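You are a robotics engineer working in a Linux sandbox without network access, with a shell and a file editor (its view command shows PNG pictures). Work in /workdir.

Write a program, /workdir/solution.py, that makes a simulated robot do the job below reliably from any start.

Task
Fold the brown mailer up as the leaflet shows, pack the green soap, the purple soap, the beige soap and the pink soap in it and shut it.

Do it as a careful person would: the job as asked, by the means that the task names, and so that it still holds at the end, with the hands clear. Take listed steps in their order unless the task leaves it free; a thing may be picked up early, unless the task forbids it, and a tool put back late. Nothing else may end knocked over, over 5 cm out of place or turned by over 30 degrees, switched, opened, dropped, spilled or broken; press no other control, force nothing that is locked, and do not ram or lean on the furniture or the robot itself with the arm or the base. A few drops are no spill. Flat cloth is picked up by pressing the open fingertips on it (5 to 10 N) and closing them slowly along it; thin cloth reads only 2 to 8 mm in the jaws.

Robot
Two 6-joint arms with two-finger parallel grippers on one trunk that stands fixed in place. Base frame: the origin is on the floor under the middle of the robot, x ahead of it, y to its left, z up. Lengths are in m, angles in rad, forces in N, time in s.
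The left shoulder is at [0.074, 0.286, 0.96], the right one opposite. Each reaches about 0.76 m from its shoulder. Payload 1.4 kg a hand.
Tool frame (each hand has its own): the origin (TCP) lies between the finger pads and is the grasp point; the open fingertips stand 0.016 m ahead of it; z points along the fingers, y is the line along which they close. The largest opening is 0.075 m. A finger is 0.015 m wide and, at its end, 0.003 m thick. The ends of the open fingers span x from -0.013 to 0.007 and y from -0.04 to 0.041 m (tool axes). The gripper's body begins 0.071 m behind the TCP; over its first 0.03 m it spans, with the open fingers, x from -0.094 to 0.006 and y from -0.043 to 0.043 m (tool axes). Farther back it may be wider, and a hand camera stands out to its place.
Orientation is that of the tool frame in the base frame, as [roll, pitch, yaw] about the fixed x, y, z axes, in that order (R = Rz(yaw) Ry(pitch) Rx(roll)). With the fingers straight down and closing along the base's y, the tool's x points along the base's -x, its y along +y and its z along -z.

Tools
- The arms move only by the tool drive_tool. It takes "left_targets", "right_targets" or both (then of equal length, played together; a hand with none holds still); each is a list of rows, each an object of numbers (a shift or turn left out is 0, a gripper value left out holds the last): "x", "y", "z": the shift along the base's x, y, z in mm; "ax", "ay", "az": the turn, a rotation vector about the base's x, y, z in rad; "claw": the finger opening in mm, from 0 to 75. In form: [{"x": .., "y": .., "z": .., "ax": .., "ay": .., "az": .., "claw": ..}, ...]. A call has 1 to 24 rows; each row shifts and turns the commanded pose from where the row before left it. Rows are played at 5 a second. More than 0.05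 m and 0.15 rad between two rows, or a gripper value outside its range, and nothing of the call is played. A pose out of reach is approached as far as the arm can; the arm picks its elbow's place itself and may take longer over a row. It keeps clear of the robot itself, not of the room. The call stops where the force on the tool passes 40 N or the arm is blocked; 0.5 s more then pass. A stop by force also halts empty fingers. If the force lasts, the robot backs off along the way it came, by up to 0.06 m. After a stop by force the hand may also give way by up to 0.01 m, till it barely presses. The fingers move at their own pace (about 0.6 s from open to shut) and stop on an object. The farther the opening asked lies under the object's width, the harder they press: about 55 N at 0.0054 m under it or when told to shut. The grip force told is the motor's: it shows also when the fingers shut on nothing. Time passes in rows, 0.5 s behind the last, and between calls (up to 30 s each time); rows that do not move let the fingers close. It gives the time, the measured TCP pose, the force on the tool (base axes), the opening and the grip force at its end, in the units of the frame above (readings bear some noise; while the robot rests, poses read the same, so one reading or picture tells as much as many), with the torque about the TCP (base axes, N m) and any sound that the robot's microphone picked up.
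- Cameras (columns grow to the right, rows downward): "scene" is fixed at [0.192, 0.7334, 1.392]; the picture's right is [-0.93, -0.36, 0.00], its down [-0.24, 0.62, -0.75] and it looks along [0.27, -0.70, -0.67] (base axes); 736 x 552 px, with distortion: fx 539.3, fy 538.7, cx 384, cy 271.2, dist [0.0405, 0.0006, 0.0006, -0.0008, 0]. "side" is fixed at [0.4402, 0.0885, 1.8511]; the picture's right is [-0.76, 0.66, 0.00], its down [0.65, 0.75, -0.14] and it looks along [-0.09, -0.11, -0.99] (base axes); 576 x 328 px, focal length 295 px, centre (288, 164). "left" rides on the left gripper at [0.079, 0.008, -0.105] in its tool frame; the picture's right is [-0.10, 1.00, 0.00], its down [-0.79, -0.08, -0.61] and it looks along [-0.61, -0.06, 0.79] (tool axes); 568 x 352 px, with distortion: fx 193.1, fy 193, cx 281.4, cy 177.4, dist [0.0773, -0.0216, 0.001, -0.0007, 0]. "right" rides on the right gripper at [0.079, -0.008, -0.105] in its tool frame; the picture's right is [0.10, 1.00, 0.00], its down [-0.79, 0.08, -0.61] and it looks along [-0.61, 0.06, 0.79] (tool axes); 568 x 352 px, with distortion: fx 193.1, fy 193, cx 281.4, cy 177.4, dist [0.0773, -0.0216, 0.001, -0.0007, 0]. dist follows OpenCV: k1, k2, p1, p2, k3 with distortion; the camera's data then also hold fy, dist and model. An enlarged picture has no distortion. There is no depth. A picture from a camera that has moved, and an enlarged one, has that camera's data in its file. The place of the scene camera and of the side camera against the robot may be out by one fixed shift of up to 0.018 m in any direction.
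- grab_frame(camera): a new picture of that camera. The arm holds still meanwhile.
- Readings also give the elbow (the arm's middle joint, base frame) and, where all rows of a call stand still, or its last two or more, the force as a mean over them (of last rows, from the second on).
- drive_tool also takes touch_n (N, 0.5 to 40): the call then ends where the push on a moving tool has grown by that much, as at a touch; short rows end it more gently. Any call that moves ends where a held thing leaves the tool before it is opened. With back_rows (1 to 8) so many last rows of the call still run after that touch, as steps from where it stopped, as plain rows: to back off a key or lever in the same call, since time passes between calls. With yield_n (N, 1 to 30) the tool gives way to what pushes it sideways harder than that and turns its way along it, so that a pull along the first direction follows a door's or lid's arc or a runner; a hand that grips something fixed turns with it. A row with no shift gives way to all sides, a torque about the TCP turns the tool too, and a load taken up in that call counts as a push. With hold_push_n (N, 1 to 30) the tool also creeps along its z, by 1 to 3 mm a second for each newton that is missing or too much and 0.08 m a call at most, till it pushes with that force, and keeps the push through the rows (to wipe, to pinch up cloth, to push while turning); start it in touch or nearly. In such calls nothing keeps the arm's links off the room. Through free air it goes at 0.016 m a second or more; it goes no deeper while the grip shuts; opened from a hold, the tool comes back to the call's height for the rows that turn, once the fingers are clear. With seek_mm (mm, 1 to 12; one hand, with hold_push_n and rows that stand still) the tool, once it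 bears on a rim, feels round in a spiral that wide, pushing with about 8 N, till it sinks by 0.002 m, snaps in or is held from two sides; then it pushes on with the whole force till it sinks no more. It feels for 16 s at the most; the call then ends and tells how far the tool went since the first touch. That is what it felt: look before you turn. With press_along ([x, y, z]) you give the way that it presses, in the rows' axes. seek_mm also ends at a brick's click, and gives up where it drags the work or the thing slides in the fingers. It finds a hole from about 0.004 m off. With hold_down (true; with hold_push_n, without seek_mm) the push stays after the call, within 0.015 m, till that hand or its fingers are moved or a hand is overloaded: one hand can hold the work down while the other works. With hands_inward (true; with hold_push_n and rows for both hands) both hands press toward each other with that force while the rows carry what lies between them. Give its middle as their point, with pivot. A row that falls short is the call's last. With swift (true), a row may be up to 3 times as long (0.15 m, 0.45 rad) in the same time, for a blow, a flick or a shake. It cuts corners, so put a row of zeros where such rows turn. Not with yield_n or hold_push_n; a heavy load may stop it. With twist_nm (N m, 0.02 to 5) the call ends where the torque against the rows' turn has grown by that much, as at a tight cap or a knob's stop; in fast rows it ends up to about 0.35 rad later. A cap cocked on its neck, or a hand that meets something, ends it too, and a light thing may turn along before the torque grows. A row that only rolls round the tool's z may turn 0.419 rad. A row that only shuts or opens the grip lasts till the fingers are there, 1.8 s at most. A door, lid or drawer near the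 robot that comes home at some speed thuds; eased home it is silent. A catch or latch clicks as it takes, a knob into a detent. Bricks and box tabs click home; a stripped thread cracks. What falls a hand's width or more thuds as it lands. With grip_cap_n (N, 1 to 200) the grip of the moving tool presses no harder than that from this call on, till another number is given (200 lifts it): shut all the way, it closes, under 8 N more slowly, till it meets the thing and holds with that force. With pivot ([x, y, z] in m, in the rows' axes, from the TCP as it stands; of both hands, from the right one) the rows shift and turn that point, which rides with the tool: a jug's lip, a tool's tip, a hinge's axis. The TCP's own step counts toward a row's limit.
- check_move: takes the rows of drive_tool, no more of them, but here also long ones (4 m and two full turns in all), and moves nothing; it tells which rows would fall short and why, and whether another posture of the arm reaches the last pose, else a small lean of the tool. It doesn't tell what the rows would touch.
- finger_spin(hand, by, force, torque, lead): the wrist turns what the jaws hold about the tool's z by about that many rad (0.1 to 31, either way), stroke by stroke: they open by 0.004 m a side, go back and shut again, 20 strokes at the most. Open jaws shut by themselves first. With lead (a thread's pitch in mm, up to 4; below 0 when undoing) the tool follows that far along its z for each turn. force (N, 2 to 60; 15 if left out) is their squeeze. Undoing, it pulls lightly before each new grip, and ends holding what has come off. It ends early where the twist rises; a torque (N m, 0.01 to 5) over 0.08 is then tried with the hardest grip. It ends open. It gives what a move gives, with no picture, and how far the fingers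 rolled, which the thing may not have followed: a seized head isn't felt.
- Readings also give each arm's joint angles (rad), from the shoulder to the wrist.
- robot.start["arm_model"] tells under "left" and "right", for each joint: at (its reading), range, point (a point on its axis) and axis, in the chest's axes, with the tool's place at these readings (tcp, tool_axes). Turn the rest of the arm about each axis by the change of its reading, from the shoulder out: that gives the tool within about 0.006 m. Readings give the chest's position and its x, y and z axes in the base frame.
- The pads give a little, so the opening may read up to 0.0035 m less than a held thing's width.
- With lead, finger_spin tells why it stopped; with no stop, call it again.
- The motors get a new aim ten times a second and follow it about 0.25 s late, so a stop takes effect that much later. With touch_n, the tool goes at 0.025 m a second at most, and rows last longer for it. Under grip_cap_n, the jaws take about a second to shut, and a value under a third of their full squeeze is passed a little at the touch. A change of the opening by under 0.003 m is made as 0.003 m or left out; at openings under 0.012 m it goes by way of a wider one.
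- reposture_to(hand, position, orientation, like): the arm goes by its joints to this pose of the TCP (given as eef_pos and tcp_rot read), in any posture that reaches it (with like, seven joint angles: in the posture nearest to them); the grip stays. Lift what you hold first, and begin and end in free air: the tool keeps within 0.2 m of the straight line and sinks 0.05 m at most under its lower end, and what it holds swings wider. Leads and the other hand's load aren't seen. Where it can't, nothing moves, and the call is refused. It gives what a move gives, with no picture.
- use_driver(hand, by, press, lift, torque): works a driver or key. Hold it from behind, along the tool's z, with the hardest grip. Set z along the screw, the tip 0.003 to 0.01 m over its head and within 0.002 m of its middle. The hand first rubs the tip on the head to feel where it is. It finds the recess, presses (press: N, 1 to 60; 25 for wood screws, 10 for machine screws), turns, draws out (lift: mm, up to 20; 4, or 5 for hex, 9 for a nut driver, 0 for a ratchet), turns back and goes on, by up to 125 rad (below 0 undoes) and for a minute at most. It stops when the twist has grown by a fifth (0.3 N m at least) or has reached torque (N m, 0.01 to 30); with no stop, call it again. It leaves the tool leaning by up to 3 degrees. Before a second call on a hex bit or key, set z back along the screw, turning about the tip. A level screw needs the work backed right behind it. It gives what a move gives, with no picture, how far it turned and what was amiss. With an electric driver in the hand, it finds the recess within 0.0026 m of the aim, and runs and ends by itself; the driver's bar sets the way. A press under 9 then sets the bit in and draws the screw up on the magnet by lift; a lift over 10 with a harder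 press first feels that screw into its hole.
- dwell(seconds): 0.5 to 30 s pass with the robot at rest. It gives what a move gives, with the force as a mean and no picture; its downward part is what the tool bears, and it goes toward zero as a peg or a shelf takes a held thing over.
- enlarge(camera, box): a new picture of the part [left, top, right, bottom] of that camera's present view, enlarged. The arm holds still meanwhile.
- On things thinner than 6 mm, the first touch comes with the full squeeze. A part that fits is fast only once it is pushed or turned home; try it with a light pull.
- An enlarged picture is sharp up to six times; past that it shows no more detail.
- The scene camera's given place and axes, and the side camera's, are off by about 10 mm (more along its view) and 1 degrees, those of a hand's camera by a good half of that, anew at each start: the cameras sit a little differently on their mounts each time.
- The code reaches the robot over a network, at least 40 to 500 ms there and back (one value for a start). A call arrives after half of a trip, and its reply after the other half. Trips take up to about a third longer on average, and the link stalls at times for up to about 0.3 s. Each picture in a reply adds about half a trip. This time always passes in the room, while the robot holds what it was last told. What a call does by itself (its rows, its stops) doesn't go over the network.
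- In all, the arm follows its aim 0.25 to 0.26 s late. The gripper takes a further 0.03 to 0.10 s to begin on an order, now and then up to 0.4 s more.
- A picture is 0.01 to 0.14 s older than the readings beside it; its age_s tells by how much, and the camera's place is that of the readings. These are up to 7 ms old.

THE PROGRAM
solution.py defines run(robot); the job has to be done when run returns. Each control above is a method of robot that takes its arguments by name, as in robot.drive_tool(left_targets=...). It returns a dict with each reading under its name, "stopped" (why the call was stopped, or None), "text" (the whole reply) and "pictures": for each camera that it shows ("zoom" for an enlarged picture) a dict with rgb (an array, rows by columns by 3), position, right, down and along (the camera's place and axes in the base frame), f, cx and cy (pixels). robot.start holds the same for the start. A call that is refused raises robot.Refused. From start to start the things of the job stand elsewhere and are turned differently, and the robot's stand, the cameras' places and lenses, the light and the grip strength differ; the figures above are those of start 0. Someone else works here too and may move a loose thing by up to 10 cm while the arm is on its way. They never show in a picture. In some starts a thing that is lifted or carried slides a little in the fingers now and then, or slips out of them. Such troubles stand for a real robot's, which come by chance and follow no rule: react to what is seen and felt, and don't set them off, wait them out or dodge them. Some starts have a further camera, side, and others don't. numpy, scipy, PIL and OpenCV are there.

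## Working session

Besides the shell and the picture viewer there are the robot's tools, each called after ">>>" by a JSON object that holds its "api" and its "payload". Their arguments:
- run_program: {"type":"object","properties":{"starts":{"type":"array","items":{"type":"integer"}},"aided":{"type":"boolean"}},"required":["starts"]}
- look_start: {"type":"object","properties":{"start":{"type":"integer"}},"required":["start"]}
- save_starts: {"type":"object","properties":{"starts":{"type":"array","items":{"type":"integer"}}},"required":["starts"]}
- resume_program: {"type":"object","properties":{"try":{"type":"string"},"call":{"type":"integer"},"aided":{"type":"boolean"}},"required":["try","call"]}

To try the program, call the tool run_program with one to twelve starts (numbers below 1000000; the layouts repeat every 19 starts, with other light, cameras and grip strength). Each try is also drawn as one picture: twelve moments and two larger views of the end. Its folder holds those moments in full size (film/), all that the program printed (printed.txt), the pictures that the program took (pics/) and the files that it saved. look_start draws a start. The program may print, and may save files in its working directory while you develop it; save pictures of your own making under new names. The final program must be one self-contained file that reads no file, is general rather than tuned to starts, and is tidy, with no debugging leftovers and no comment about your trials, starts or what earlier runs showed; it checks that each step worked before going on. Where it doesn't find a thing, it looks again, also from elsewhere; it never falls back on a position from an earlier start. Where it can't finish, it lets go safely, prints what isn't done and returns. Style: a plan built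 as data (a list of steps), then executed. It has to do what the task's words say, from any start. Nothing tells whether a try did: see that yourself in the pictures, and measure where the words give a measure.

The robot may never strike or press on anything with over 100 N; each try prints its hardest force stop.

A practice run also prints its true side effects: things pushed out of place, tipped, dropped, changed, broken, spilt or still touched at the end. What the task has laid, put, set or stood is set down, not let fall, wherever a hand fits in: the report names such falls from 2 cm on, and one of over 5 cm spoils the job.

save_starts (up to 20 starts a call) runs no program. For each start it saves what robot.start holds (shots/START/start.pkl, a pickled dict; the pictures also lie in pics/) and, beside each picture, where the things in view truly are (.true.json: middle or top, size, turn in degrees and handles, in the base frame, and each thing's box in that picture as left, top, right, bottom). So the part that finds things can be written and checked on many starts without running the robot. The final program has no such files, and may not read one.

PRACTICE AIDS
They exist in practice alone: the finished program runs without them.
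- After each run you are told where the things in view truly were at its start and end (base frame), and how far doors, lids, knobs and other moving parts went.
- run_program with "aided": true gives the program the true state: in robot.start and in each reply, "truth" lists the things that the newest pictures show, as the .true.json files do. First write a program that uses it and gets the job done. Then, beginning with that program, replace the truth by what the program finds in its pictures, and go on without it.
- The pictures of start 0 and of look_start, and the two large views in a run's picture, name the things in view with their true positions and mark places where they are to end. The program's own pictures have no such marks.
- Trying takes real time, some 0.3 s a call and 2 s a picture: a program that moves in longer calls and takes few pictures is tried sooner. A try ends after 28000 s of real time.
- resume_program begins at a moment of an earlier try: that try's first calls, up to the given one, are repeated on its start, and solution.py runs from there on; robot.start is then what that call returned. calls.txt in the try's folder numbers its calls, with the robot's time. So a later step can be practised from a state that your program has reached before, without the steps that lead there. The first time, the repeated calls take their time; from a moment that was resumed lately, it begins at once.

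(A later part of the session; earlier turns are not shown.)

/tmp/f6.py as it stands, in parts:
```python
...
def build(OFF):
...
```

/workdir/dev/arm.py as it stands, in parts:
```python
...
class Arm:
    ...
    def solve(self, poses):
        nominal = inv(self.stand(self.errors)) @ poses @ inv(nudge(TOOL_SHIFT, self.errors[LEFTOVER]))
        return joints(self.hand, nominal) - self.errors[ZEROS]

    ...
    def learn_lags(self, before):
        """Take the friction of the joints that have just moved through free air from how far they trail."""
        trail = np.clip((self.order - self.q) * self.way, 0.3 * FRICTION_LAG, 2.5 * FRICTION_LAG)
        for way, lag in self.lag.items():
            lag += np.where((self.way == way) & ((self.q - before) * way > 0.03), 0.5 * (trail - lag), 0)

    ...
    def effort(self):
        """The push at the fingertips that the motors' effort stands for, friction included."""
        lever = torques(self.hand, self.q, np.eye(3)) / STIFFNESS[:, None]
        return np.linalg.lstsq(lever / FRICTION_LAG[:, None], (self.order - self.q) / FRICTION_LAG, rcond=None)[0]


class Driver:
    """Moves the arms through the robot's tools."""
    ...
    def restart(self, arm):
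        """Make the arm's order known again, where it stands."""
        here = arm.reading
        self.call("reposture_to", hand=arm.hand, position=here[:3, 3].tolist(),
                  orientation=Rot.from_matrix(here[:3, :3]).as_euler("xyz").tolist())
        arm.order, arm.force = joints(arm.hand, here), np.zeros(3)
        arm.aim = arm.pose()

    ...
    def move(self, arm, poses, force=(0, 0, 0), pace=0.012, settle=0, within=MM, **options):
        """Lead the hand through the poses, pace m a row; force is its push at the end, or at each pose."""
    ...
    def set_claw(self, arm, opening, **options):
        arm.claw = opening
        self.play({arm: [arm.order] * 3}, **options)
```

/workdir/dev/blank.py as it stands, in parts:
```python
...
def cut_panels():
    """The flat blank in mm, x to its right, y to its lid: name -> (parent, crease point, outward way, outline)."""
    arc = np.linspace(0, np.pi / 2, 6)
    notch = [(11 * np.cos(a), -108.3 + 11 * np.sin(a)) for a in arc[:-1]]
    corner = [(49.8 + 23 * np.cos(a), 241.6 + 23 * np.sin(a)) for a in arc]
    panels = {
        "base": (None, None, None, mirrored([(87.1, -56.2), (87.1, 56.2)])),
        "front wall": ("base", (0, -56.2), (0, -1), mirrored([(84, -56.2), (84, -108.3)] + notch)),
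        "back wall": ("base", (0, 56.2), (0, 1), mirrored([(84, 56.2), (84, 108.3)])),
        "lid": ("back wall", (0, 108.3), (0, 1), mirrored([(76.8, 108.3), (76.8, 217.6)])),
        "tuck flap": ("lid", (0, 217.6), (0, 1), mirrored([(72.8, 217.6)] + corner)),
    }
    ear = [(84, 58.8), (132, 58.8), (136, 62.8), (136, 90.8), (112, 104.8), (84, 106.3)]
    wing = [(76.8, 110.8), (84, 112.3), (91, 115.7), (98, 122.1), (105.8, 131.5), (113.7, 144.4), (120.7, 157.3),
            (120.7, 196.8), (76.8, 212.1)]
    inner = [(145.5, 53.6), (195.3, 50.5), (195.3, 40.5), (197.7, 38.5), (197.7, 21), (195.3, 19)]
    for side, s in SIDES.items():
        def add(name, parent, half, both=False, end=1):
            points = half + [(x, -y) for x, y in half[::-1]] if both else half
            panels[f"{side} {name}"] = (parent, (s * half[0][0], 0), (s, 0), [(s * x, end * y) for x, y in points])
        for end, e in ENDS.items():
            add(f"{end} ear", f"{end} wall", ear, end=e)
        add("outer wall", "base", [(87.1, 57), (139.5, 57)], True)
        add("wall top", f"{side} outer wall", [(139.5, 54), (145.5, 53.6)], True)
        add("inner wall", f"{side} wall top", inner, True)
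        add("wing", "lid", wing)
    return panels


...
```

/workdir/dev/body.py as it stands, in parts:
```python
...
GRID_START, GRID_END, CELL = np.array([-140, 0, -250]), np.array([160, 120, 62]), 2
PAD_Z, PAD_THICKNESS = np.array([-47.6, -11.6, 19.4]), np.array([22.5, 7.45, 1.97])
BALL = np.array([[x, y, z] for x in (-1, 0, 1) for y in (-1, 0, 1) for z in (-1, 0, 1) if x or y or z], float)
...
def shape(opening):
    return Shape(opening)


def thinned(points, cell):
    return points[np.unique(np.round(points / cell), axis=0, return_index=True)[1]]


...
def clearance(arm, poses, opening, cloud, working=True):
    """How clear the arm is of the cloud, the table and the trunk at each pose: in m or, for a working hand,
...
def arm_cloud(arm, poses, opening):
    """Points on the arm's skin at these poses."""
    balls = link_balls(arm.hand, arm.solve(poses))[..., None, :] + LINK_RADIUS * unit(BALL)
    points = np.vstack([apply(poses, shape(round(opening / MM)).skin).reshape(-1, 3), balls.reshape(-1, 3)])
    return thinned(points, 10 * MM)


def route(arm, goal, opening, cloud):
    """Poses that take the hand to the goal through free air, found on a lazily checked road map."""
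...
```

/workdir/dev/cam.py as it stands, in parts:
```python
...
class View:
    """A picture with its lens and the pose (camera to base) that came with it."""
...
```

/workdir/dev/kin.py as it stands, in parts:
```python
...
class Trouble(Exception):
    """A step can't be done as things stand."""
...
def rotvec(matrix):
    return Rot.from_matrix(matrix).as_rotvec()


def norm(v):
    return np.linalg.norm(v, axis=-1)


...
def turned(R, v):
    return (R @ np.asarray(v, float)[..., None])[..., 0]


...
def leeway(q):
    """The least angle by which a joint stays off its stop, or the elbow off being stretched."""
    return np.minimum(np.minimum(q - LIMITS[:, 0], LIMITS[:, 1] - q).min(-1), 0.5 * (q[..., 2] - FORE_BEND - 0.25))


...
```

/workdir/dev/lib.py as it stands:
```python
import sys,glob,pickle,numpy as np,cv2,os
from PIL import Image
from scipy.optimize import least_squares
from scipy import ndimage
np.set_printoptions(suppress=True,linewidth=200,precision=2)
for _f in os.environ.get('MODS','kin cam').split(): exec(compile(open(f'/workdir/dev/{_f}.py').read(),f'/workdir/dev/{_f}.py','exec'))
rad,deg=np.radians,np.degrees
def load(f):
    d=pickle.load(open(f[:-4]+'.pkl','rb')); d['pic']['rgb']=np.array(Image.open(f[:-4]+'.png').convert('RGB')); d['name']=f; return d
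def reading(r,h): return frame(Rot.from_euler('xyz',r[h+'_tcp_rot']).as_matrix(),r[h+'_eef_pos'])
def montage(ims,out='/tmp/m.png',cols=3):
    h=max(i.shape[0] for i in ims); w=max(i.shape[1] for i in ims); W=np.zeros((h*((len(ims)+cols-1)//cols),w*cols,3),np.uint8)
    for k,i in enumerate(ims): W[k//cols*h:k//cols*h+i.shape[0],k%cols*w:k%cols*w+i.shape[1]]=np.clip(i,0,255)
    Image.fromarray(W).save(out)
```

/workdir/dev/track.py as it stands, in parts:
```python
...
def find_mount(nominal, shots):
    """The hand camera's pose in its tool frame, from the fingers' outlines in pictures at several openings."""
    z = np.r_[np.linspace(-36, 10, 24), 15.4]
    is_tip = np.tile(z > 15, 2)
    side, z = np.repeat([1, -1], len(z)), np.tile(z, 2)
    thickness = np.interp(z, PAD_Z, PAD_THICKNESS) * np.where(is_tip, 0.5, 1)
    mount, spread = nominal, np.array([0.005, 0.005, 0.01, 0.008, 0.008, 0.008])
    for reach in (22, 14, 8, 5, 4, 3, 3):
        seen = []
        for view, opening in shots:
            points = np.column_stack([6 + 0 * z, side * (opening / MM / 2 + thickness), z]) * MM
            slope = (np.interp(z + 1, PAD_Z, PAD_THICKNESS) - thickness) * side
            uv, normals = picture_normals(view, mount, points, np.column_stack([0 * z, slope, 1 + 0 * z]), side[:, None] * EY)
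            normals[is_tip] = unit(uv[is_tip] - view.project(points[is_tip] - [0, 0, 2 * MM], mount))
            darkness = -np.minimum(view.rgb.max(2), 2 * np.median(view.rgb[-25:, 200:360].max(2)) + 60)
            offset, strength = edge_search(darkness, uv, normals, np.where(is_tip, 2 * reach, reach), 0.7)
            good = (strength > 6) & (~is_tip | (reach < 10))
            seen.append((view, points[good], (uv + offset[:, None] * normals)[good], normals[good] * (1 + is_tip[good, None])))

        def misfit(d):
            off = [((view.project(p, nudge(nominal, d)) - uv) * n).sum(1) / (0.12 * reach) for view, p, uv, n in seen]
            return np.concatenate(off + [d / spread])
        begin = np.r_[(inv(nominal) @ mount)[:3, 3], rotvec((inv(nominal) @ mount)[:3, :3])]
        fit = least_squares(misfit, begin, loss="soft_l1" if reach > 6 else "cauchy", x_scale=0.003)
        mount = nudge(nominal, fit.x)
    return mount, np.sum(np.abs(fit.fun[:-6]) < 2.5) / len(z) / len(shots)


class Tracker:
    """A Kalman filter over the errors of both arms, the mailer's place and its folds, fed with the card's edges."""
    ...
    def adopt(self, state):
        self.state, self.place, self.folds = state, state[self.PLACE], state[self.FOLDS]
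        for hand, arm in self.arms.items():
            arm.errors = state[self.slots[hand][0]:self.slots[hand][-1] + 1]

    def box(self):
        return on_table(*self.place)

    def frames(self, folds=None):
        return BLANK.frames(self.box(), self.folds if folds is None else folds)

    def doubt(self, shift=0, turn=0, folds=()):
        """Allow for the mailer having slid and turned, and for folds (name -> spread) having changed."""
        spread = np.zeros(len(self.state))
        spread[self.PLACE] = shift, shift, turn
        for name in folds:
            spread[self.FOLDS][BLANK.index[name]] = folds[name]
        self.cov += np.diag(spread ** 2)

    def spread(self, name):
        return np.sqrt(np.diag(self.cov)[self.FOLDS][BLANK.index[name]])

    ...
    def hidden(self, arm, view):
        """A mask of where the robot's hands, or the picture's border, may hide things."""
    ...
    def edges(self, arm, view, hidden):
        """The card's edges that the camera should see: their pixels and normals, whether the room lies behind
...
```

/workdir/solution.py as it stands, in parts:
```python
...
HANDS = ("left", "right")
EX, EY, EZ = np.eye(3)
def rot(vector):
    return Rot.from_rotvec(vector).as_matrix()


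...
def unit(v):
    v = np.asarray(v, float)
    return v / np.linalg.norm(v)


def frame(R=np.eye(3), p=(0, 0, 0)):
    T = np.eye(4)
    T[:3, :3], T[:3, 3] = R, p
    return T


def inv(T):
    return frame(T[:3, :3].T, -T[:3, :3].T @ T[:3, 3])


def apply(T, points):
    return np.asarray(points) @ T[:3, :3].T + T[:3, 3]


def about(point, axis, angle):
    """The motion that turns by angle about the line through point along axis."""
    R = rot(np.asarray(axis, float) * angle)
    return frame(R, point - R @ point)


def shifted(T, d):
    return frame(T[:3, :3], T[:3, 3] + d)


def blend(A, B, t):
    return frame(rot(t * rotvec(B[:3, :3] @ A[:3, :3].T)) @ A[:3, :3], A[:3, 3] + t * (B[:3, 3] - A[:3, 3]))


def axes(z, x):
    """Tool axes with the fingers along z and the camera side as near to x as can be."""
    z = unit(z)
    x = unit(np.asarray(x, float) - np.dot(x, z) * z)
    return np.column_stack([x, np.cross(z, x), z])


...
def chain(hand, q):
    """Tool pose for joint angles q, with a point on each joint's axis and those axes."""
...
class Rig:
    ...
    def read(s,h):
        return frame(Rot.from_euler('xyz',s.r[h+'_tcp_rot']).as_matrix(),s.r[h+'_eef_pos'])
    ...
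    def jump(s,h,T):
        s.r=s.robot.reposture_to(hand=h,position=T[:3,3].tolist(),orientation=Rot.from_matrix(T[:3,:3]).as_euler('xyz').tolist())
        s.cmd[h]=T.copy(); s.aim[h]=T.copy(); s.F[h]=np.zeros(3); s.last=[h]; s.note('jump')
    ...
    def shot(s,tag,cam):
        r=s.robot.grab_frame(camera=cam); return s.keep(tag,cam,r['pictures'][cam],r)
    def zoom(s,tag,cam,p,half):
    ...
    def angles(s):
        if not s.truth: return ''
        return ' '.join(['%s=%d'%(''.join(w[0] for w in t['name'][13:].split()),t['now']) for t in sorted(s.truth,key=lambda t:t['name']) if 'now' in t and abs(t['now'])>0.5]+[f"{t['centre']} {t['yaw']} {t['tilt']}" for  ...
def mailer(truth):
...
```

```bash
cd /workdir; sed -i 's/np.r_\[np.linspace(-36, 10, 24), 15.4\]/np.r_[np.linspace(-36, 10, 24), 15]/; s/np.tile(z > 15, 2)/np.tile(z > 14, 2)/' dev/track.py; sed -i 's/np.array(\[-47.6, -11.6, 19.4\])/np.array([-48, -12, 19])/' dev/body.py
cat > dev/bench.py <<'EOF'


# ---------------------------------------------------------------- choosing hands and postures

TURNS = np.array([rot(EZ * way) @ rot(EY * tilt) @ rot(EZ * roll) @ axes(-EZ, -EX)
                  for tilt in np.arange(0, 73, 12) * DEG
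                  for way in np.arange(0, 360 if tilt else 1, 22.5) * DEG
                  for roll in np.arange(0, 360, 22.5) * DEG])
PARKED = {hand: frame(axes(-EZ, -EX), (0.3, 0.45 * side, 1.0)) for hand, side in zip(HANDS, (1, -1))}
TIP_MIDDLE = np.array([0.5, 0, 16]) * MM
HOLDING_PUSH = 20


def finger_corners(depth):
    """Corners of the shut fingers, at their end and depth behind it, from the middle of their end."""
    return np.array([[x, side * (1.65 * MM + 0.176 * d), -d] for d in (0, depth)
                     for x in (5.5 * MM, -5.5 * MM - 0.92 * d) for side in (1, -1)])


def touching(turns, point, way, depth=0):
    """Tool poses whose shut fingers end at the point and reach just as far along the way as it lies."""
    ahead = (np.swapaxes(turns @ finger_corners(depth).T, -1, -2) * way[..., None, :]).sum(-1).max(-1)
    return frame(turns, point - turns @ TIP_MIDDLE - way * ahead[..., None])


def without(cloud, point, radius=0.02):
    return cloud[norm(cloud - point) > radius]


class Stroke:
    """A motion of one hand that can be made with the hand turned in many ways.

    course(turns) gives the key poses, from the one that it waits in, and how well each turn suits;
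    scenes holds, for each key pose, the points of the mailer that are to be kept clear of."""

    def __init__(self, course, scenes, opening=0.0, force=(0, 0, 0), turns=TURNS):
        self.course, self.scenes, self.opening, self.force, self.turns = course, scenes, opening, force, turns


class Choice:
    def __init__(self, score, arm, stroke, turn):
        self.score, self.arm, self.stroke, self.turn = score, arm, stroke, turn

    def poses(self):
        return np.array(self.stroke.course(self.turn)[0])

    def cloud(self):
        poses = self.poses()
        return arm_cloud(self.arm, np.array([*poses, *(blend(a, b, 0.5) for a, b in zip(poses, poses[1:]))]), self.stroke.opening)


class Bench(Driver):
    """Both arms at the table, with what is known of the things on it."""

    def __init__(self, robot):
        super().__init__(robot)
        self.tracker = Tracker(self.arms)
        self.things = np.array([[0, 0, 0.0]])
        self.holder = None

    def other(self, arm):
        return self.arms[OTHER[arm.hand]]

    def shoot(self, arm):
        return View(self.call("grab_frame", camera=arm.hand)["pictures"][arm.hand])

    def look(self, arm):
        return self.tracker.update(arm, self.shoot(arm))

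    def mailer_cloud(self, folds=None):
        return BLANK.cloud(self.tracker.frames(folds))

    def body(self, arm):
        return arm_cloud(arm, arm.pose()[None], arm.opening)

    def best(self, arm, strokes, more=()):
        """The best way for this arm to make one of the strokes clear of all things and of more clouds, or None."""
        found = None
        for stroke in strokes:
            turns = self.tracker.box()[:3, :3] @ stroke.turns
            poses, merit = stroke.course(turns)
            poses = np.array(poses)
            qs = arm.solve(poses)
            spring = turned(np.cross(*self.levers(arm, qs[-1])), stroke.force) / STIFFNESS
            free = np.minimum(leeway(qs).min(0), leeway(qs[-1] + spring))
            score = merit + 2.5 * np.minimum(free, 0.3) - 0.1 * norm(qs[0] - arm.q)
            ranked = [i for i in np.argsort(-score) if free[i] > 0.05 and merit[i] > -5]
            clouds = [np.vstack([scene, self.things, *more]) for scene in stroke.scenes]
            for k in range(0, len(ranked), 64):
                some = np.array(ranked[k:k + 64])
                if found and score[some[0]] + 1.5 < found.score:
                    break
                room = np.full(len(some), 2.5)
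                for at, cloud in list(zip(poses, clouds))[::-1]:
                    if len(some):
                        room = np.minimum(room, clearance(arm, at[some], stroke.opening, cloud))
                        some, room = some[room >= 1], room[room >= 1]
                for i, total in zip(some, score[some] + room - 1):
                    if not found or total > found.score:
                        found = Choice(total, arm, stroke, turns[i])
        return found

    @staticmethod
    def levers(arm, q):
        T, points, ways = chain(arm.hand, q)
        return ways, apply(T, TIP)[..., None, :] - points

    def pressing(self, spot, scenes):
        """The stroke that holds the mailer down at this spot of its base."""
        def course(turns):
            pose = touching(turns, apply(self.tracker.box(), [*spot, HALF_CARD]), -EZ)
            return [shifted(pose, 0.012 * EZ - 0.012 * turns[..., 2]), pose], np.where(turns[..., 2, 2] < -0.6, -turns[..., 2, 2], -9)
        scene = without(thinned(np.vstack(scenes), 6 * MM), apply(self.tracker.box(), [*spot, 0]))
        return Stroke(course, [scene] * 2, force=-HOLDING_PUSH * EZ)

    def travel(self, arm, goal, opening=None):
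        """Take the hand to the goal through free air; the other hand makes way if it has to."""
        opening, other = arm.claw if opening is None else opening, self.other(arm)
        scene = np.vstack([self.mailer_cloud(), self.things])
        try:
            way = route(arm, goal, max(opening, arm.claw), np.vstack([scene, self.body(other)]))
        except Trouble:
            if self.holder and self.holder.arm is other or norm(other.aim[:3, 3] - PARKED[other.hand][:3, 3]) < 0.01:
                raise
            self.park(other)
            way = route(arm, goal, max(opening, arm.claw), np.vstack([scene, self.body(other)]))
        arm.claw, before = opening, arm.q
        self.move(arm, way, pace=0.03)
        arm.learn_lags(before)

    def park(self, arm):
        scene = np.vstack([self.mailer_cloud(), self.things, self.body(self.other(arm))])
        self.move(arm, route(arm, PARKED[arm.hand], arm.claw, scene), pace=0.035)

    def arrive(self, choice):
        """Bring the hand to where its stroke begins, by what its camera sees there."""
        arm = choice.arm
        self.travel(arm, choice.poses()[0], choice.stroke.opening)
        self.look(arm)
        self.move(arm, choice.poses()[0], settle=1, within=2 * MM)

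    def let_go(self):
        if self.holder:
            holder, self.holder = self.holder, None
            self.move(holder.arm, holder.arm.aim)
            self.move(holder.arm, holder.poses()[0])

    def clear_for(self, choice):
        """Move the other arm off if it stands in the way of this choice."""
        other = self.other(choice.arm)
        if clearance(other, other.pose()[None], other.claw, np.vstack([choice.cloud(), *choice.stroke.scenes]), False)[0] < 0.02:
            self.park(other)

    def prepare(self, strokes, spots=()):
        """Choose a hand for one of the strokes and bring it there, while the other holds the base at one of the spots."""
        if self.holder and spots:
            arm = self.holder.arm
            work = self.best(self.other(arm), strokes, [self.body(arm)])
            tip = apply(arm.aim, TIP)
            if work and min(norm(tip - apply(self.tracker.box(), [*spot, 0])) for spot in spots) < 0.012 and clearance(
                    arm, arm.aim[None], 0, without(np.vstack(work.stroke.scenes), tip))[0] >= 1:
                self.arrive(work)
                return work
        pairs = []
        for arm in self.arms.values():
            for stroke in strokes:
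                work = self.best(arm, [stroke])
                holds = [self.pressing(spot, stroke.scenes) for spot in spots]
                hold = work and spots and self.best(self.other(arm), holds, [work.cloud()])
                if work and spots and not hold:
                    hold = self.best(self.other(arm), holds, [apply(work.poses(), shape(0).hull[~shape(0).behind_tips]).reshape(-1, 3)])
                    work = hold and self.best(arm, [stroke], [hold.cloud()])
                if work:
                    pairs.append((work.score + (0.5 * hold.score if hold else 0), work, hold))
        if not pairs:
            raise Trouble("no hand gets there")
        _, work, hold = max(pairs, key=lambda pair: pair[0])
        self.let_go()
        if hold:
            self.clear_for(hold)
            self.arrive(hold)
            self.move(hold.arm, hold.poses()[1], pace=0.008)
            self.move(hold.arm, hold.poses()[1], hold.stroke.force)
            self.holder = hold
        else:
            self.clear_for(work)
        self.arrive(work)
        return work
EOF
cat > dev/debug.py <<'EOF'


# ================================================================ DEV ONLY
import pickle, base64, zlib, time, traceback, copy
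from PIL import Image
np.set_printoptions(suppress=True, linewidth=200, precision=1)
class DBG: calls = 0; truth = {}; pics = 0; time = 0; verbose = 1; folds = {}; place = None; cams = {}
def short(n): return ''.join(w[0] for w in n.split()) + {'wall top': 'T', 'wing': 'g', 'lid': 'id'}.get(n.split(' ', 1)[-1], '')
_call = Driver.call
def call(self, tool, **kw):
    r = _call(self, tool, **kw); DBG.calls += 1; DBG.time = r.get('time', DBG.time)
    for t in r.get('truth') or []:
        DBG.truth[t['name']] = t
    DBG.fresh = {t['name'][13:].replace('lid wing', 'wing'): t['now'] for t in r.get('truth') or [] if 'now' in t}
    for k, v in r.items():
        if (k == 'stopped' and v) or any(w in k for w in ('reach', 'sound', 'hear', 'short', 'micro')): print(f'   !! c{DBG.calls} {k}: {str(v)[:150]}')
    DBG.reply = r
    return r
Driver.call = call
def snapshot(b):
    t = b.tracker
    return copy.deepcopy(dict(arms={h: dict(a.__dict__) for h, a in b.arms.items()}, tracker={k: v for k, v in t.__dict__.items() if k != 'arms'}))
def restore(b, s):
    for h, a in b.arms.items(): a.__dict__.update(copy.deepcopy(s['arms'][h]))
    b.tracker.__dict__.update(copy.deepcopy(s['tracker'])); b.tracker.adopt(b.tracker.state)
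_shoot = Bench.shoot
def shoot(self, arm):
    v = _shoot(self, arm); DBG.pics += 1; r = DBG.reply
    name = f'c{DBG.calls:04d}_{arm.hand}'
    pickle.dump(dict(pic={k: x for k, x in r['pictures'][arm.hand].items() if k != 'rgb'}, rgb=cv2.imencode('.png', r['pictures'][arm.hand]['rgb'])[1], hand=arm.hand, state=snapshot(self), truth=r.get('truth'), r={k: x for k, x in r.items() if k not in ('pictures', 'truth')}), open(name + '.pkl', 'wb'))
    return v
Bench.shoot = shoot
def folds_text(b):
    o = ''
    for i, n in enumerate(BLANK.names):
        a, t = b.tracker.folds[i] / DEG, DBG.fresh.get(n)
        if i and (abs(a - DBG.folds.get(n, (0, 0))[0]) > 1.5 or (t is not None and abs(t - DBG.folds.get(n, (0, 0))[1]) > 1.5)):
            o += f' {short(n)}={a:.0f}~{b.tracker.spread(n) / DEG:.0f}' + (f'({t:.0f})' if t is not None else ''); DBG.folds[n] = (a, t if t is not None else a)
    m = DBG.truth.get('brown mailer')
    if m:
        p = (round(m['centre'][0] * 1e3), round(m['centre'][1] * 1e3), round(m['centre'][2] * 1e3), round(m['yaw']), m['tilt'])
        if p != DBG.place: o += f' M{p} est{b.tracker.place * [1e3, 1e3, 1 / DEG]}'
        DBG.place = p
    return o
_update = Tracker.update
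def update(self, arm, view, *a, **k):
    p0 = apply(inv(self.box()) @ arm.pose(), TIP); q = _update(self, arm, view, *a, **k); p1 = apply(inv(self.box()) @ arm.pose(), TIP)
    if DBG.verbose: print(f'  c{DBG.calls} look {arm.hand[0]} {q:.2f}/{int(getattr(self, "seen", np.zeros(1)).sum())} d{norm(p1 - p0) / MM:.1f} tip{p1 / MM} F{self.box()[:3, :3].T @ arm.effort()}' + folds_text(DBG.bench))
    return q
Tracker.update = update
def describe(b, c):
    R = b.tracker.box()[:3, :3].T @ c.turn
    return f'{c.arm.hand[0]} s{c.score:.1f} z{np.round(R[:, 2] * 10).astype(int)} x{np.round(R[:, 0] * 10).astype(int)}'
_prepare = Bench.prepare
_arrive = Bench.arrive
def arrive(self, c, *a, **k):
    if DBG.verbose: print(f'  c{DBG.calls} arrive', describe(self, c))
    return _arrive(self, c, *a, **k)
Bench.arrive = arrive
def zoom(b, tag, cam='scene', half=0.16, p=None):
    if cam not in DBG.cams: DBG.cams[cam] = b.call('grab_frame', camera=cam)['pictures'][cam]
    c = DBG.cams[cam]; d = (b.tracker.box()[:3, 3] + [0, 0, 0.05] if p is None else p) - c['position']; z = d @ c['along']
    u = c['cx'] + c['f'] * d @ c['right'] / z; v = c['cy'] + c['f'] * d @ c['down'] / z; H, W = c['rgb'].shape[:2]; h = half * c['f'] / z; w = h * W / H
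    r = b.call('enlarge', camera=cam, box=[int(max(0, u - w)), int(max(0, v - h)), int(min(W, u + w)), int(min(H, v + h))])
    Image.fromarray(r['pictures']['zoom']['rgb']).save(f'z{DBG.calls:04d}_{tag}.png'); print(f'  c{DBG.calls} zoom {tag}' + folds_text(b))
def save_state(b, k):
    s = snapshot(b); h = b.holder
    s['bench'] = {n: v for n, v in b.__dict__.items() if n not in ('robot', 'arms', 'tracker', 'holder')}
    s['holder'] = h and (h.arm.hand, h.turn, h.poses()); s['calls'] = DBG.calls; s['step'] = k
    pickle.dump(s, open(f'state{k:02d}.pkl', 'wb'))
def run(robot):
    b = DBG.bench = BENCH(robot); first = 0; t0 = time.time(); DBG.fresh = {}
    for t in robot.start.get('truth') or []: DBG.truth[t['name']] = t
    if STATE:
        s = pickle.loads(zlib.decompress(base64.b64decode(STATE))); restore(b, s); b.__dict__.update(s['bench']); first = s['step']; DBG.calls = s['calls']
        if s['holder']:
            hand, turn, poses = s['holder']; b.holder = Choice(0, b.arms[hand], Stroke(lambda t: (poses, 0), []), turn)
    for k, step in list(enumerate(STEPS))[first:]:
        save_state(b, k); print(f'== {k} c{DBG.calls} t{DBG.time:.0f} real{time.time() - t0:.0f} cpu{time.process_time():.0f}', step[0].__name__, *step[1:])
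        try: step[0](b, *step[1:])
        except Exception:
            print(traceback.format_exc()[-900:]); break
    else: save_state(b, len(STEPS))
    print(f'== end c{DBG.calls} t{DBG.time:.0f} real{time.time() - t0:.0f}')
EOF
cat > dev/build.py <<'EOF'
import sys,glob,pickle,base64,zlib,ast,os
# build.py exp.py [run step]
mods=os.environ.get('MODS','kin cam blank body arm track bench skills').split()
src=''.join(open(f'/workdir/dev/{m}.py').read() for m in mods)+open('/workdir/dev/debug.py').read()+'\n'+open(sys.argv[1]).read()
st=''
if len(sys.argv)>2:
    d=sorted(glob.glob(f'/workdir/runs/{sys.argv[2]}*'))[0]; raw=open(f'{d}/state{int(sys.argv[3]):02d}.pkl','rb').read(); st=base64.b64encode(zlib.compress(raw)).decode()
    print('resume',os.path.basename(d),'call',pickle.loads(raw)['calls'])
src+=f'\nSTATE={st!r}\n'; ast.parse(src); open('/workdir/solution.py','w').write(src)
EOF
cat > dev/skills.py <<'EOF'


# ---------------------------------------------------------------- folding

SPRING_BACK = 20 * DEG


class Folder(Bench):
    """The ways in which the hands work the card."""

    def calibrate(self):
        """Find where each hand's camera sits."""
        for arm, side in zip(self.arms.values(), (1, -1)):
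            self.restart(arm)
            self.move(arm, frame(axes(-EZ, -EX), (0.4, 0.24 * side, 0.93)), pace=0.03)
            shots = []
            for opening in (0.075, 0.05, 0.025):
                self.set_claw(arm, opening)
                shots.append((self.shoot(arm), arm.opening))
            arm.mount, share = find_mount(MOUNTS[arm.hand], shots)
            if share < 0.6:
                raise Trouble(f"the {arm.hand} camera doesn't show its fingers")

    def folded(self, **angles):
        folds = self.tracker.folds.copy()
        for name, angle in angles.items():
            folds[BLANK.index[name]] = angle
        return folds

    def rim(self, spot, folds):
        """For a spot (x, y, in the flat drawing) at a panel's rim: its place, the way out of the panel, the panel's normal."""
        nearest = np.argmin(norm(BLANK.points[:, :2] - spot) + (BLANK.beyond >= 0))
        T = self.tracker.frames(folds)[BLANK.owner[nearest]]
        return apply(T, [*spot, 0]), T[:3, :3] @ BLANK.normals[nearest], T[:3, 2]

    def pushing(self, turns, spot, folds, way, depth):
        """Poses in which the shut fingers reach depth past the rim at the spot and touch it from behind, and how
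        squarely they bear on it."""
        edge, out, normal = self.rim(spot, folds)
        along, ahead = np.cross(out, normal), turns[..., 2]
        flat = unit(ahead - (ahead @ along)[..., None] * along)
        on_face = (flat @ normal * way > 0)[..., None]
        side = np.cross(along, flat) * -way
        side = np.where(on_face, way * normal, side)
        point = edge - way * normal * HALF_CARD + depth * np.where(on_face, -out, flat)
        return touching(turns, point, side, depth), side @ normal * way

    def bending(self, name, spot, angles, way, depth=0.009):
        """The stroke that pushes a panel by its rim through these angles of the named crease."""
        def course(turns):
            poses, square = zip(*(self.pushing(turns, spot, self.folded(**{name: a}), way, depth) for a in angles))
            normal = self.rim(spot, self.folded(**{name: angles[0]}))[2]
            wait = shifted(poses[0], -0.012 * turns[..., 2] - 0.012 * way * normal)
            square = np.min(square, 0)
            return [wait, *poses], np.where(square > 0.6, 2 * square, -9)
        states = [self.folded(**{name: a}) for a in [angles[0], *angles]]
        return Stroke(course, [without(self.mailer_cloud(folds), self.rim(spot, folds)[0]) for folds in states])
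EOF
cat > dev/e1.py <<'EOF'
BENCH=Folder
def setup(b):
    m=DBG.truth['brown mailer']; b.tracker.place[:]=m['centre'][0],m['centre'][1],m['yaw']*DEG
    b.calibrate()
    for a in b.arms.values(): b.look(a)
def prying(b,name,spot,lean,top=55):
    def course(turns):
        edge,out,normal=b.rim(spot,b.tracker.folds)
        land=touching(turns,edge-HALF_CARD*EZ+5*MM*out,-EZ)
        poses=[shifted(land,0.015*EZ),land]
        for a in (25,top,80):
            poses.append(b.pushing(turns,spot,b.folded(**{name:a*DEG}),1,0.002 if a<60 else 0.008)[0])
        z=turns[...,2]; along=np.cross(out,EZ)
        tilt=np.arctan2(-z@out,-z[...,2])
        merit=3*np.abs(turns[...,1]@out)-3*np.abs(z@along)-np.abs(tilt-lean*DEG)/(8*DEG)
        return poses,merit
    states=[b.folded(**{name:a*DEG}) for a in (0,0,25,top,80)]
    return Stroke(course,[without(b.mailer_cloud(f),b.rim(spot,f)[0]) for f in states])
def pry(b,name,spots,lean,holds,top=55,push=10):
    spots=[np.array(s)*MM for s in spots]; strokes=[prying(b,name,s,lean,top) for s in spots]
    c=b.prepare(strokes,[np.array(s)*MM for s in holds]); arm=c.arm; spot=spots[strokes.index(c.stroke)]
    edge,out,normal=b.rim(spot,b.tracker.folds); land=c.poses()[1]
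    b.move(arm,land,-4*EZ,pace=0.005)
    at=shifted(land,-out*((touching(c.turn,edge,-out,2*MM)[:3,3]-land[:3,3])@-out))
    b.move(arm,[at,at],[-4*EZ-4*out,-2*EZ-push*out],pace=0.004)
    b.look(arm)
    i=BLANK.index[name]; hinge=apply(b.tracker.frames()[i],BLANK.crease[i]); axis=b.tracker.frames()[i][:3,:3]@BLANK.axis[i]
    poses=[];forces=[]; lever=norm(np.cross(edge-hinge,axis))
    for a in np.linspace(0,top,7)[1:]*DEG:
        M=about(hinge,axis,a); poses.append(shifted(at,apply(M,edge)-edge-EZ*0.004*np.clip(a/DEG/20-1,0,2)))
        forces.append(M[:3,:3]@(-push*np.clip(1.6-a/DEG/40,0.2,1)*out+EZ*0.17/lever))
    b.move(arm,poses,forces,pace=0.012)
    b.tracker.folds[i]=top*DEG; b.tracker.doubt(2*MM,DEG,{name:15*DEG})
    b.look(arm)
    b.work=(arm.hand,c.turn,spot)
def more(b,name,to,release=True):
    hand,turn,spot=b.work; arm=b.arms[hand]; i=BLANK.index[name]
    angles=np.linspace(b.tracker.folds[i],to*DEG,6); poses=[];forces=[]
    for a in angles:
        f=b.folded(**{name:a}); poses.append(b.pushing(turn,spot,f,1,0.009)[0]); forces.append(b.rim(spot,f)[2]*3)
    b.move(arm,poses,forces,pace=0.008,settle=1)
    b.tracker.folds[i]=to*DEG; b.tracker.doubt(2*MM,DEG,{name:10*DEG}); b.look(arm)
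    a=b.tracker.folds[i]
    b.move(arm,[b.pushing(turn,spot,b.folded(**{name:a-k*DEG}),1,0.009)[0] for k in (10,20,30,38)],pace=0.008)
    b.tracker.folds[i]=a-20*DEG; b.tracker.doubt(1*MM,DEG,{name:10*DEG}); b.look(arm)
STEPS=[(setup,),(pry,'front wall',[(40,-108.3),(-40,-108.3)],0,[(0,15),(40,15),(-40,15)]),(more,'front wall',90),(more,'front wall',107)]
EOF
python3 dev/build.py dev/e1.py
```

```text
(no output)
```

>>> {"api": "run_program", "payload": {"starts": [11], "aided": true}}

```text
start 11: the program ran to its end; ended at 51 s after 42 calls; force stops 0; side effects: sampler is still touched; picture: runs/019_start11/film.png
truly, at the start (base frame, m): brown mailer middle [0.373, 0.154, 0.741], turned -109.0 degrees; green soap middle [0.428, -0.239, 0.754], turned 149.0 degrees; brown mailer inside top [0.377, 0.152, 0.742], turned -109.0 degrees; purple soap middle [0.358, -0.204, 0.754], turned 152.0 degrees; beige soap middle [0.396, -0.303, 0.754], turned 155.0 degrees; pink soap middle [0.326, -0.269, 0.754], turned 158.0 degrees; green soap tray middle [0.377, -0.254, 0.745], turned 154.0 degrees; brown mailer right front ear middle [0.261, 0.077, 0.741], turned to -0.0 degrees (shut 90.0, open 0.0); brown mailer right wall top middle [0.327, 0.019, 0.741], turned to 0.0 degrees (shut 90.0, open 0.0); brown mailer right inner wall middle [0.318, -0.008, 0.741], turned to 0.0 degrees (shut 90.0, open 0.0); brown mailer right outer wall middle [0.337, 0.046, 0.741], turned to -0.0 degrees (shut 90.0, open 0.0); brown mailer right back ear middle [0.415, 0.024, 0.741], turned to 0.0 degrees (shut 90.0, open 0.0); brown mailer front wall middle [0.295, 0.18, 0.741], turned to 0.0 degrees (shut 90.0, open 0.0); brown mailer back wall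 middle [0.451, 0.127, 0.741], turned to -0.0 degrees (shut 90.0, open 0.0); brown mailer right lid wing middle [0.498, 0.009, 0.741], turned to 0.0 degrees (shut 90.0, open 0.0); brown mailer left front ear middle [0.332, 0.283, 0.741], turned to -0.0 degrees (shut 90.0, open 0.0)
truly, at the end (base frame, m): brown mailer middle [0.381, 0.15, 0.741], turned -112.0 degrees; green soap middle [0.428, -0.239, 0.754], turned 149.0 degrees; brown mailer inside top [0.385, 0.149, 0.742], turned -112.0 degrees; purple soap middle [0.358, -0.204, 0.754], turned 152.0 degrees; beige soap middle [0.396, -0.303, 0.754], turned 155.0 degrees; pink soap middle [0.326, -0.269, 0.754], turned 158.0 degrees; brown mailer front wall middle [0.305, 0.181, 0.742], turned to 1.3 degrees (shut 90.0, open 0.0); brown mailer right outer wall middle [0.338, 0.045, 0.741], turned to 0.0 degrees (shut 90.0, open 0.0); brown mailer back wall middle [0.458, 0.119, 0.741], turned to 0.0 degrees (shut 90.0, open 0.0); brown mailer left front ear middle [0.347, 0.282, 0.742], turned to 0.0 degrees (shut 90.0, open 0.0); brown mailer right back ear middle [0.415, 0.019, 0.741], turned to 0.0 degrees (shut 90.0, open 0.0); brown mailer right wall top middle [0.327, 0.018, 0.741], turned to -0.0 degrees (shut 90.0, open 0.0); brown mailer right front ear middle [0.265, 0.08, 0.742], turned to 0.0 degrees (shut 90.0, open 0.0); brown mailer left outer wall middle [0.424, 0.255, 0.741], turned to 0.1 degrees (shut 90.0, open 0.0); brown mailer right inner wall middle [0.316, -0.008, 0.741], turned to -0.0 degrees (shut 90.0, open 0.0); brown mailer left wall top middle [0.435, 0.282, 0.741], turned to 0.0 degrees (shut 90.0, open 0.0)
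truly, parts that move: brown mailer right front ear turns from 90 (shut) to 0 (open) degrees: -0 at the start, -0 to -0 on the way, 0 at the end; brown mailer right wall top turns from 90 (shut) to 0 (open) degrees: 0 at the start, 0 to 0 on the way, -0 at the end; brown mailer right inner wall turns from 90 (shut) to 0 (open) degrees: 0 at the start, 0 to 0 on the way, -0 at the end; brown mailer right outer wall turns from 90 (shut) to 0 (open) degrees: -0 at the start, -0 to -0 on the way, 0 at the end; brown mailer right back ear turns from 90 (shut) to 0 (open) degrees: 0 at the start, 0 to 0 on the way, 0 at the end; brown mailer front wall turns from 90 (shut) to 0 (open) degrees: 0 at the start, 0 to 1.3 on the way, 1.3 at the end; brown mailer back wall turns from 90 (shut) to 0 (open) degrees: -0 at the start, -0 to -0 on the way, 0 at the end; brown mailer right lid wing turns from 90 (shut) to 0 (open) degrees: 0 at the start, 0 to 0 on the way, 0 at the end
== 0 c0 t0 real0 cpu1 setup
  c17 look l 0.90/236 d4.3 tip[-94.5  -1.5 169.8] F[ 0.6 -0.8 -0.2] M(373, 154, 741, -109, 0) est[ 373.9  154.3 -109.2]
  c18 look r 0.99/215 d6.0 tip[358.3 154.5 172. ] F[-0.1  0.6 -0.8]
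== 1 c18 t17 real18 cpu1 pry front wall [(40, -108.3), (-40, -108.3)] 0 [(0, 15), (40, 15), (-40, 15)]
  c18 arrive r s3.1 z[-4  0 -9] x[ 6 -7 -3]
  c20 look r 0.95/265 d6.1 tip[46.9  5.4 26.7] F[-1.8 -0.3 -1.5]
  c24 arrive l s5.1 z[  0   0 -10] x[10  0  0]
  c26 look l 0.95/117 d2.1 tip[ -39.9 -116.7   12.9] F[-0.2  1.5  1.8]
  c30 look l 0.21/118 d0.1 tip[ -45.4 -100.    -0.3] F[ 2.5 10.4 -5.9] M(380, 151, 741, -112, 0) est[ 378.9  154.  -108.6]
  c32 look l 0.23/132 d0.1 tip[-42.1 -48.8  44.1] F[ 0.8 -0.3 -1.4] fw=55~15(1) M(381, 150, 741, -112, 0) est[ 378.9  154.  -108.6]
== 2 c32 t39 real55 cpu3 more front wall 90
  c35 look l 0.19/122 d0.1 tip[-41.3 -54.4  45.9] F[ 0.8 -1.2 -5.8] fw=90~18(1)
  c37 look l 0.34/131 d0.0 tip[-39.7 -94.3  30.3] F[-1.9  0.4  3.6] fw=70~21(1)
== 3 c37 t45 real64 cpu3 more front wall 107
  c40 look l 0.61/136 d12.1 tip[-35.4 -55.5  42.6] F[ 0.9 -1.1 -5.2] fw=107~23(1)
  c42 look l 0.66/148 d0.3 tip[-40.  -80.6  37.6] F[-1.9  0.2  3.7] fw=87~25(1)
== end c42 t51 real75
```

```bash
cd /workdir; cat > dev/show.py <<'EOF'
# show.py run call... : replay the tracker on saved pictures and draw the model
import sys,os; sys.path.insert(0,'/workdir/dev'); os.environ.setdefault('MODS','kin cam blank body arm track')
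from lib import *
import copy
def rebuild(f):
    d=pickle.load(open(f,'rb')); d['pic']['rgb']=cv2.imdecode(d['rgb'],1); arms={h:Arm(h,d['r']) for h in HANDS}; tr=Tracker(arms)
    for h,a in arms.items(): a.__dict__.update(d['state']['arms'][h])
    tr.__dict__.update(d['state']['tracker']); tr.adopt(tr.state)
    d['true']={t['name'][13:].replace('lid wing','wing'):t['now'] for t in d['truth'] or [] if 'now' in t}
    return d,tr,arms[d['hand']],View(d['pic'])
def draw(im,tr,arm,v,col,S=1):
    uv,n,free,owner,H=tr.edges(arm,v,tr.hidden(arm,v))[:5]
    for p,f in zip(uv,free): cv2.circle(im,tuple(np.round((p*S+(S-1)/2)*16).astype(int)),14,col if f else (col[0],255,col[2]),-1,cv2.LINE_AA,4)
def files(run,calls):
    fs=sorted(glob.glob(f'/workdir/runs/{run}*/c0*.pkl')+glob.glob(f'/workdir/runs/{run}*/c[1-9]*.pkl'))
    return [f for f in fs if not calls or int(os.path.basename(f)[1:5]) in calls]
if __name__=='__main__':
    ims=[]; S=int(os.environ.get('S',1)); mode=os.environ.get('D','pf')
    for f in files(sys.argv[1],[int(c) for c in sys.argv[2:]]):
        d,tr,arm,v=rebuild(f); im=cv2.resize(d['pic']['rgb'],None,fx=S,fy=S,interpolation=cv2.INTER_CUBIC)
        if 'p' in mode: draw(im,tr,arm,v,(255,0,0),S)
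        q=tr.update(arm,v)
        if 'f' in mode: draw(im,tr,arm,v,(0,0,255),S)
        cv2.putText(im,os.path.basename(f)[:-4]+' %.2f'%q,(4,14),0,0.5,(255,255,0)); ims.append(im)
    montage(ims,cols=int(os.environ.get('C',3)))
EOF
python3 dev/show.py 019 20 26 30 32 37 42
```

```text
Traceback (most recent call last):
  File "/workdir/dev/show.py", line 20, in <module>
    d,tr,arm,v=rebuild(f); im=cv2.resize(d['pic']['rgb'],None,fx=S,fy=S,interpolation=cv2.INTER_CUBIC)
               ~~~~~~~^^^
  File "/workdir/dev/show.py", line 6, in rebuild
    d=pickle.load(open(f,'rb')); d['pic']['rgb']=cv2.imdecode(d['rgb'],1); arms={h:Arm(h,d['r']) for h in HANDS}; tr=Tracker(arms)
                                                                                   ~~~^^^^^^^^^^
  File "/workdir/dev/arm.py", line 22, in __init__
    self.read(reply)
    ~~~~~~~~~^^^^^^^
  File "/workdir/dev/arm.py", line 28, in read
    self.reading = frame(Rot.from_euler("xyz", reply[self.hand + "_tcp_rot"]).as_matrix(), reply[self.hand + "_eef_pos"])
                                               ~~~~~^^^^^^^^^^^^^^^^^^^^^^^^
KeyError: 'left_tcp_rot'
```

View /tmp/m.png

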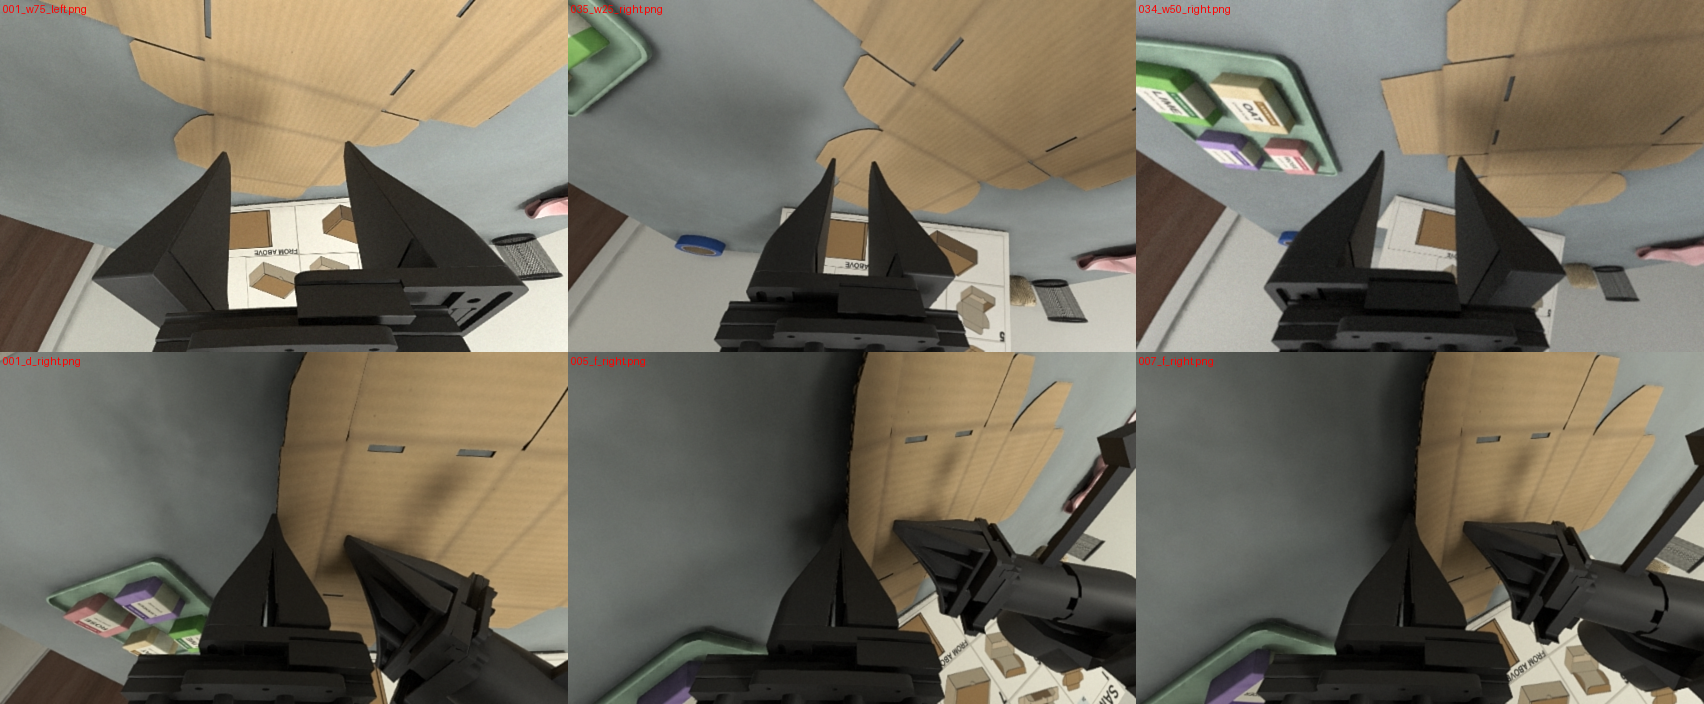

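```bash
cd /workdir; rm /tmp/m.png; sed -i "s/arms={h:Arm(h,d\['r'\]) for h in HANDS}; tr=Tracker(arms)/arms={h:Arm.__new__(Arm) for h in HANDS}; tr=Tracker.__new__(Tracker); tr.arms=arms/" dev/show.py; python3 dev/show.py 019 20 26 30 32 37 42; python3 - <<'EOF'
import sys,os; sys.path.insert(0,'/workdir/dev')
from show import *
for f in files('019',[]):
    d,tr,arm,v=rebuild(f); D=inv(MOUNTS[arm.hand])@inv(arm.reading)@v.pose; print(f[-16:],D[:3,3]*1e3,deg(rotvec(D[:3,:3])))
print(d['r'].keys())
EOF
```

```text
1/c0004_left.pkl [-0.4  -0.63 -0.07] [-0.04  0.15  0.02]
1/c0006_left.pkl [-0.15 -0.59 -0.34] [ 0.01  0.03 -0.02]
1/c0008_left.pkl [-0.05 -0.66 -0.28] [0.01 0.07 0.05]
/c0012_right.pkl [ 0.06 -0.97 -0.76] [0.06 0.04 0.06]
/c0014_right.pkl [-0.34 -1.22 -0.63] [-0.    0.06  0.03]
/c0016_right.pkl [-0.13 -1.17 -0.8 ] [0.   0.05 0.04]
1/c0017_left.pkl [ 0.35 -0.76 -0.2 ] [-0.01  0.02  0.07]
/c0018_right.pkl [-0.14 -0.97 -0.9 ] [-0.    0.06  0.05]
/c0020_right.pkl [ 0.37 -0.65 -0.7 ] [-0.04  0.14  0.11]
1/c0026_left.pkl [-0.54  0.43 -0.1 ] [-0.11 -0.09 -0.49]
1/c0030_left.pkl [ 0.36 -0.01 -0.  ] [0.02 0.08 0.09]
1/c0032_left.pkl [ 0.61  0.11 -0.11] [0.08 0.27 0.12]
1/c0035_left.pkl [ 0.29 -0.17 -0.2 ] [-0.03  0.09  0.08]
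1/c0037_left.pkl [ 0.04 -0.17  0.27] [-0.02 -0.05  0.08]
1/c0040_left.pkl [ 0.58 -0.1   0.07] [0.04 0.16 0.08]
1/c0042_left.pkl [ 0.3  -0.06  0.4 ] [-0.05  0.03 -0.05]
dict_keys(['stopped', 'text', 'taken'])
```

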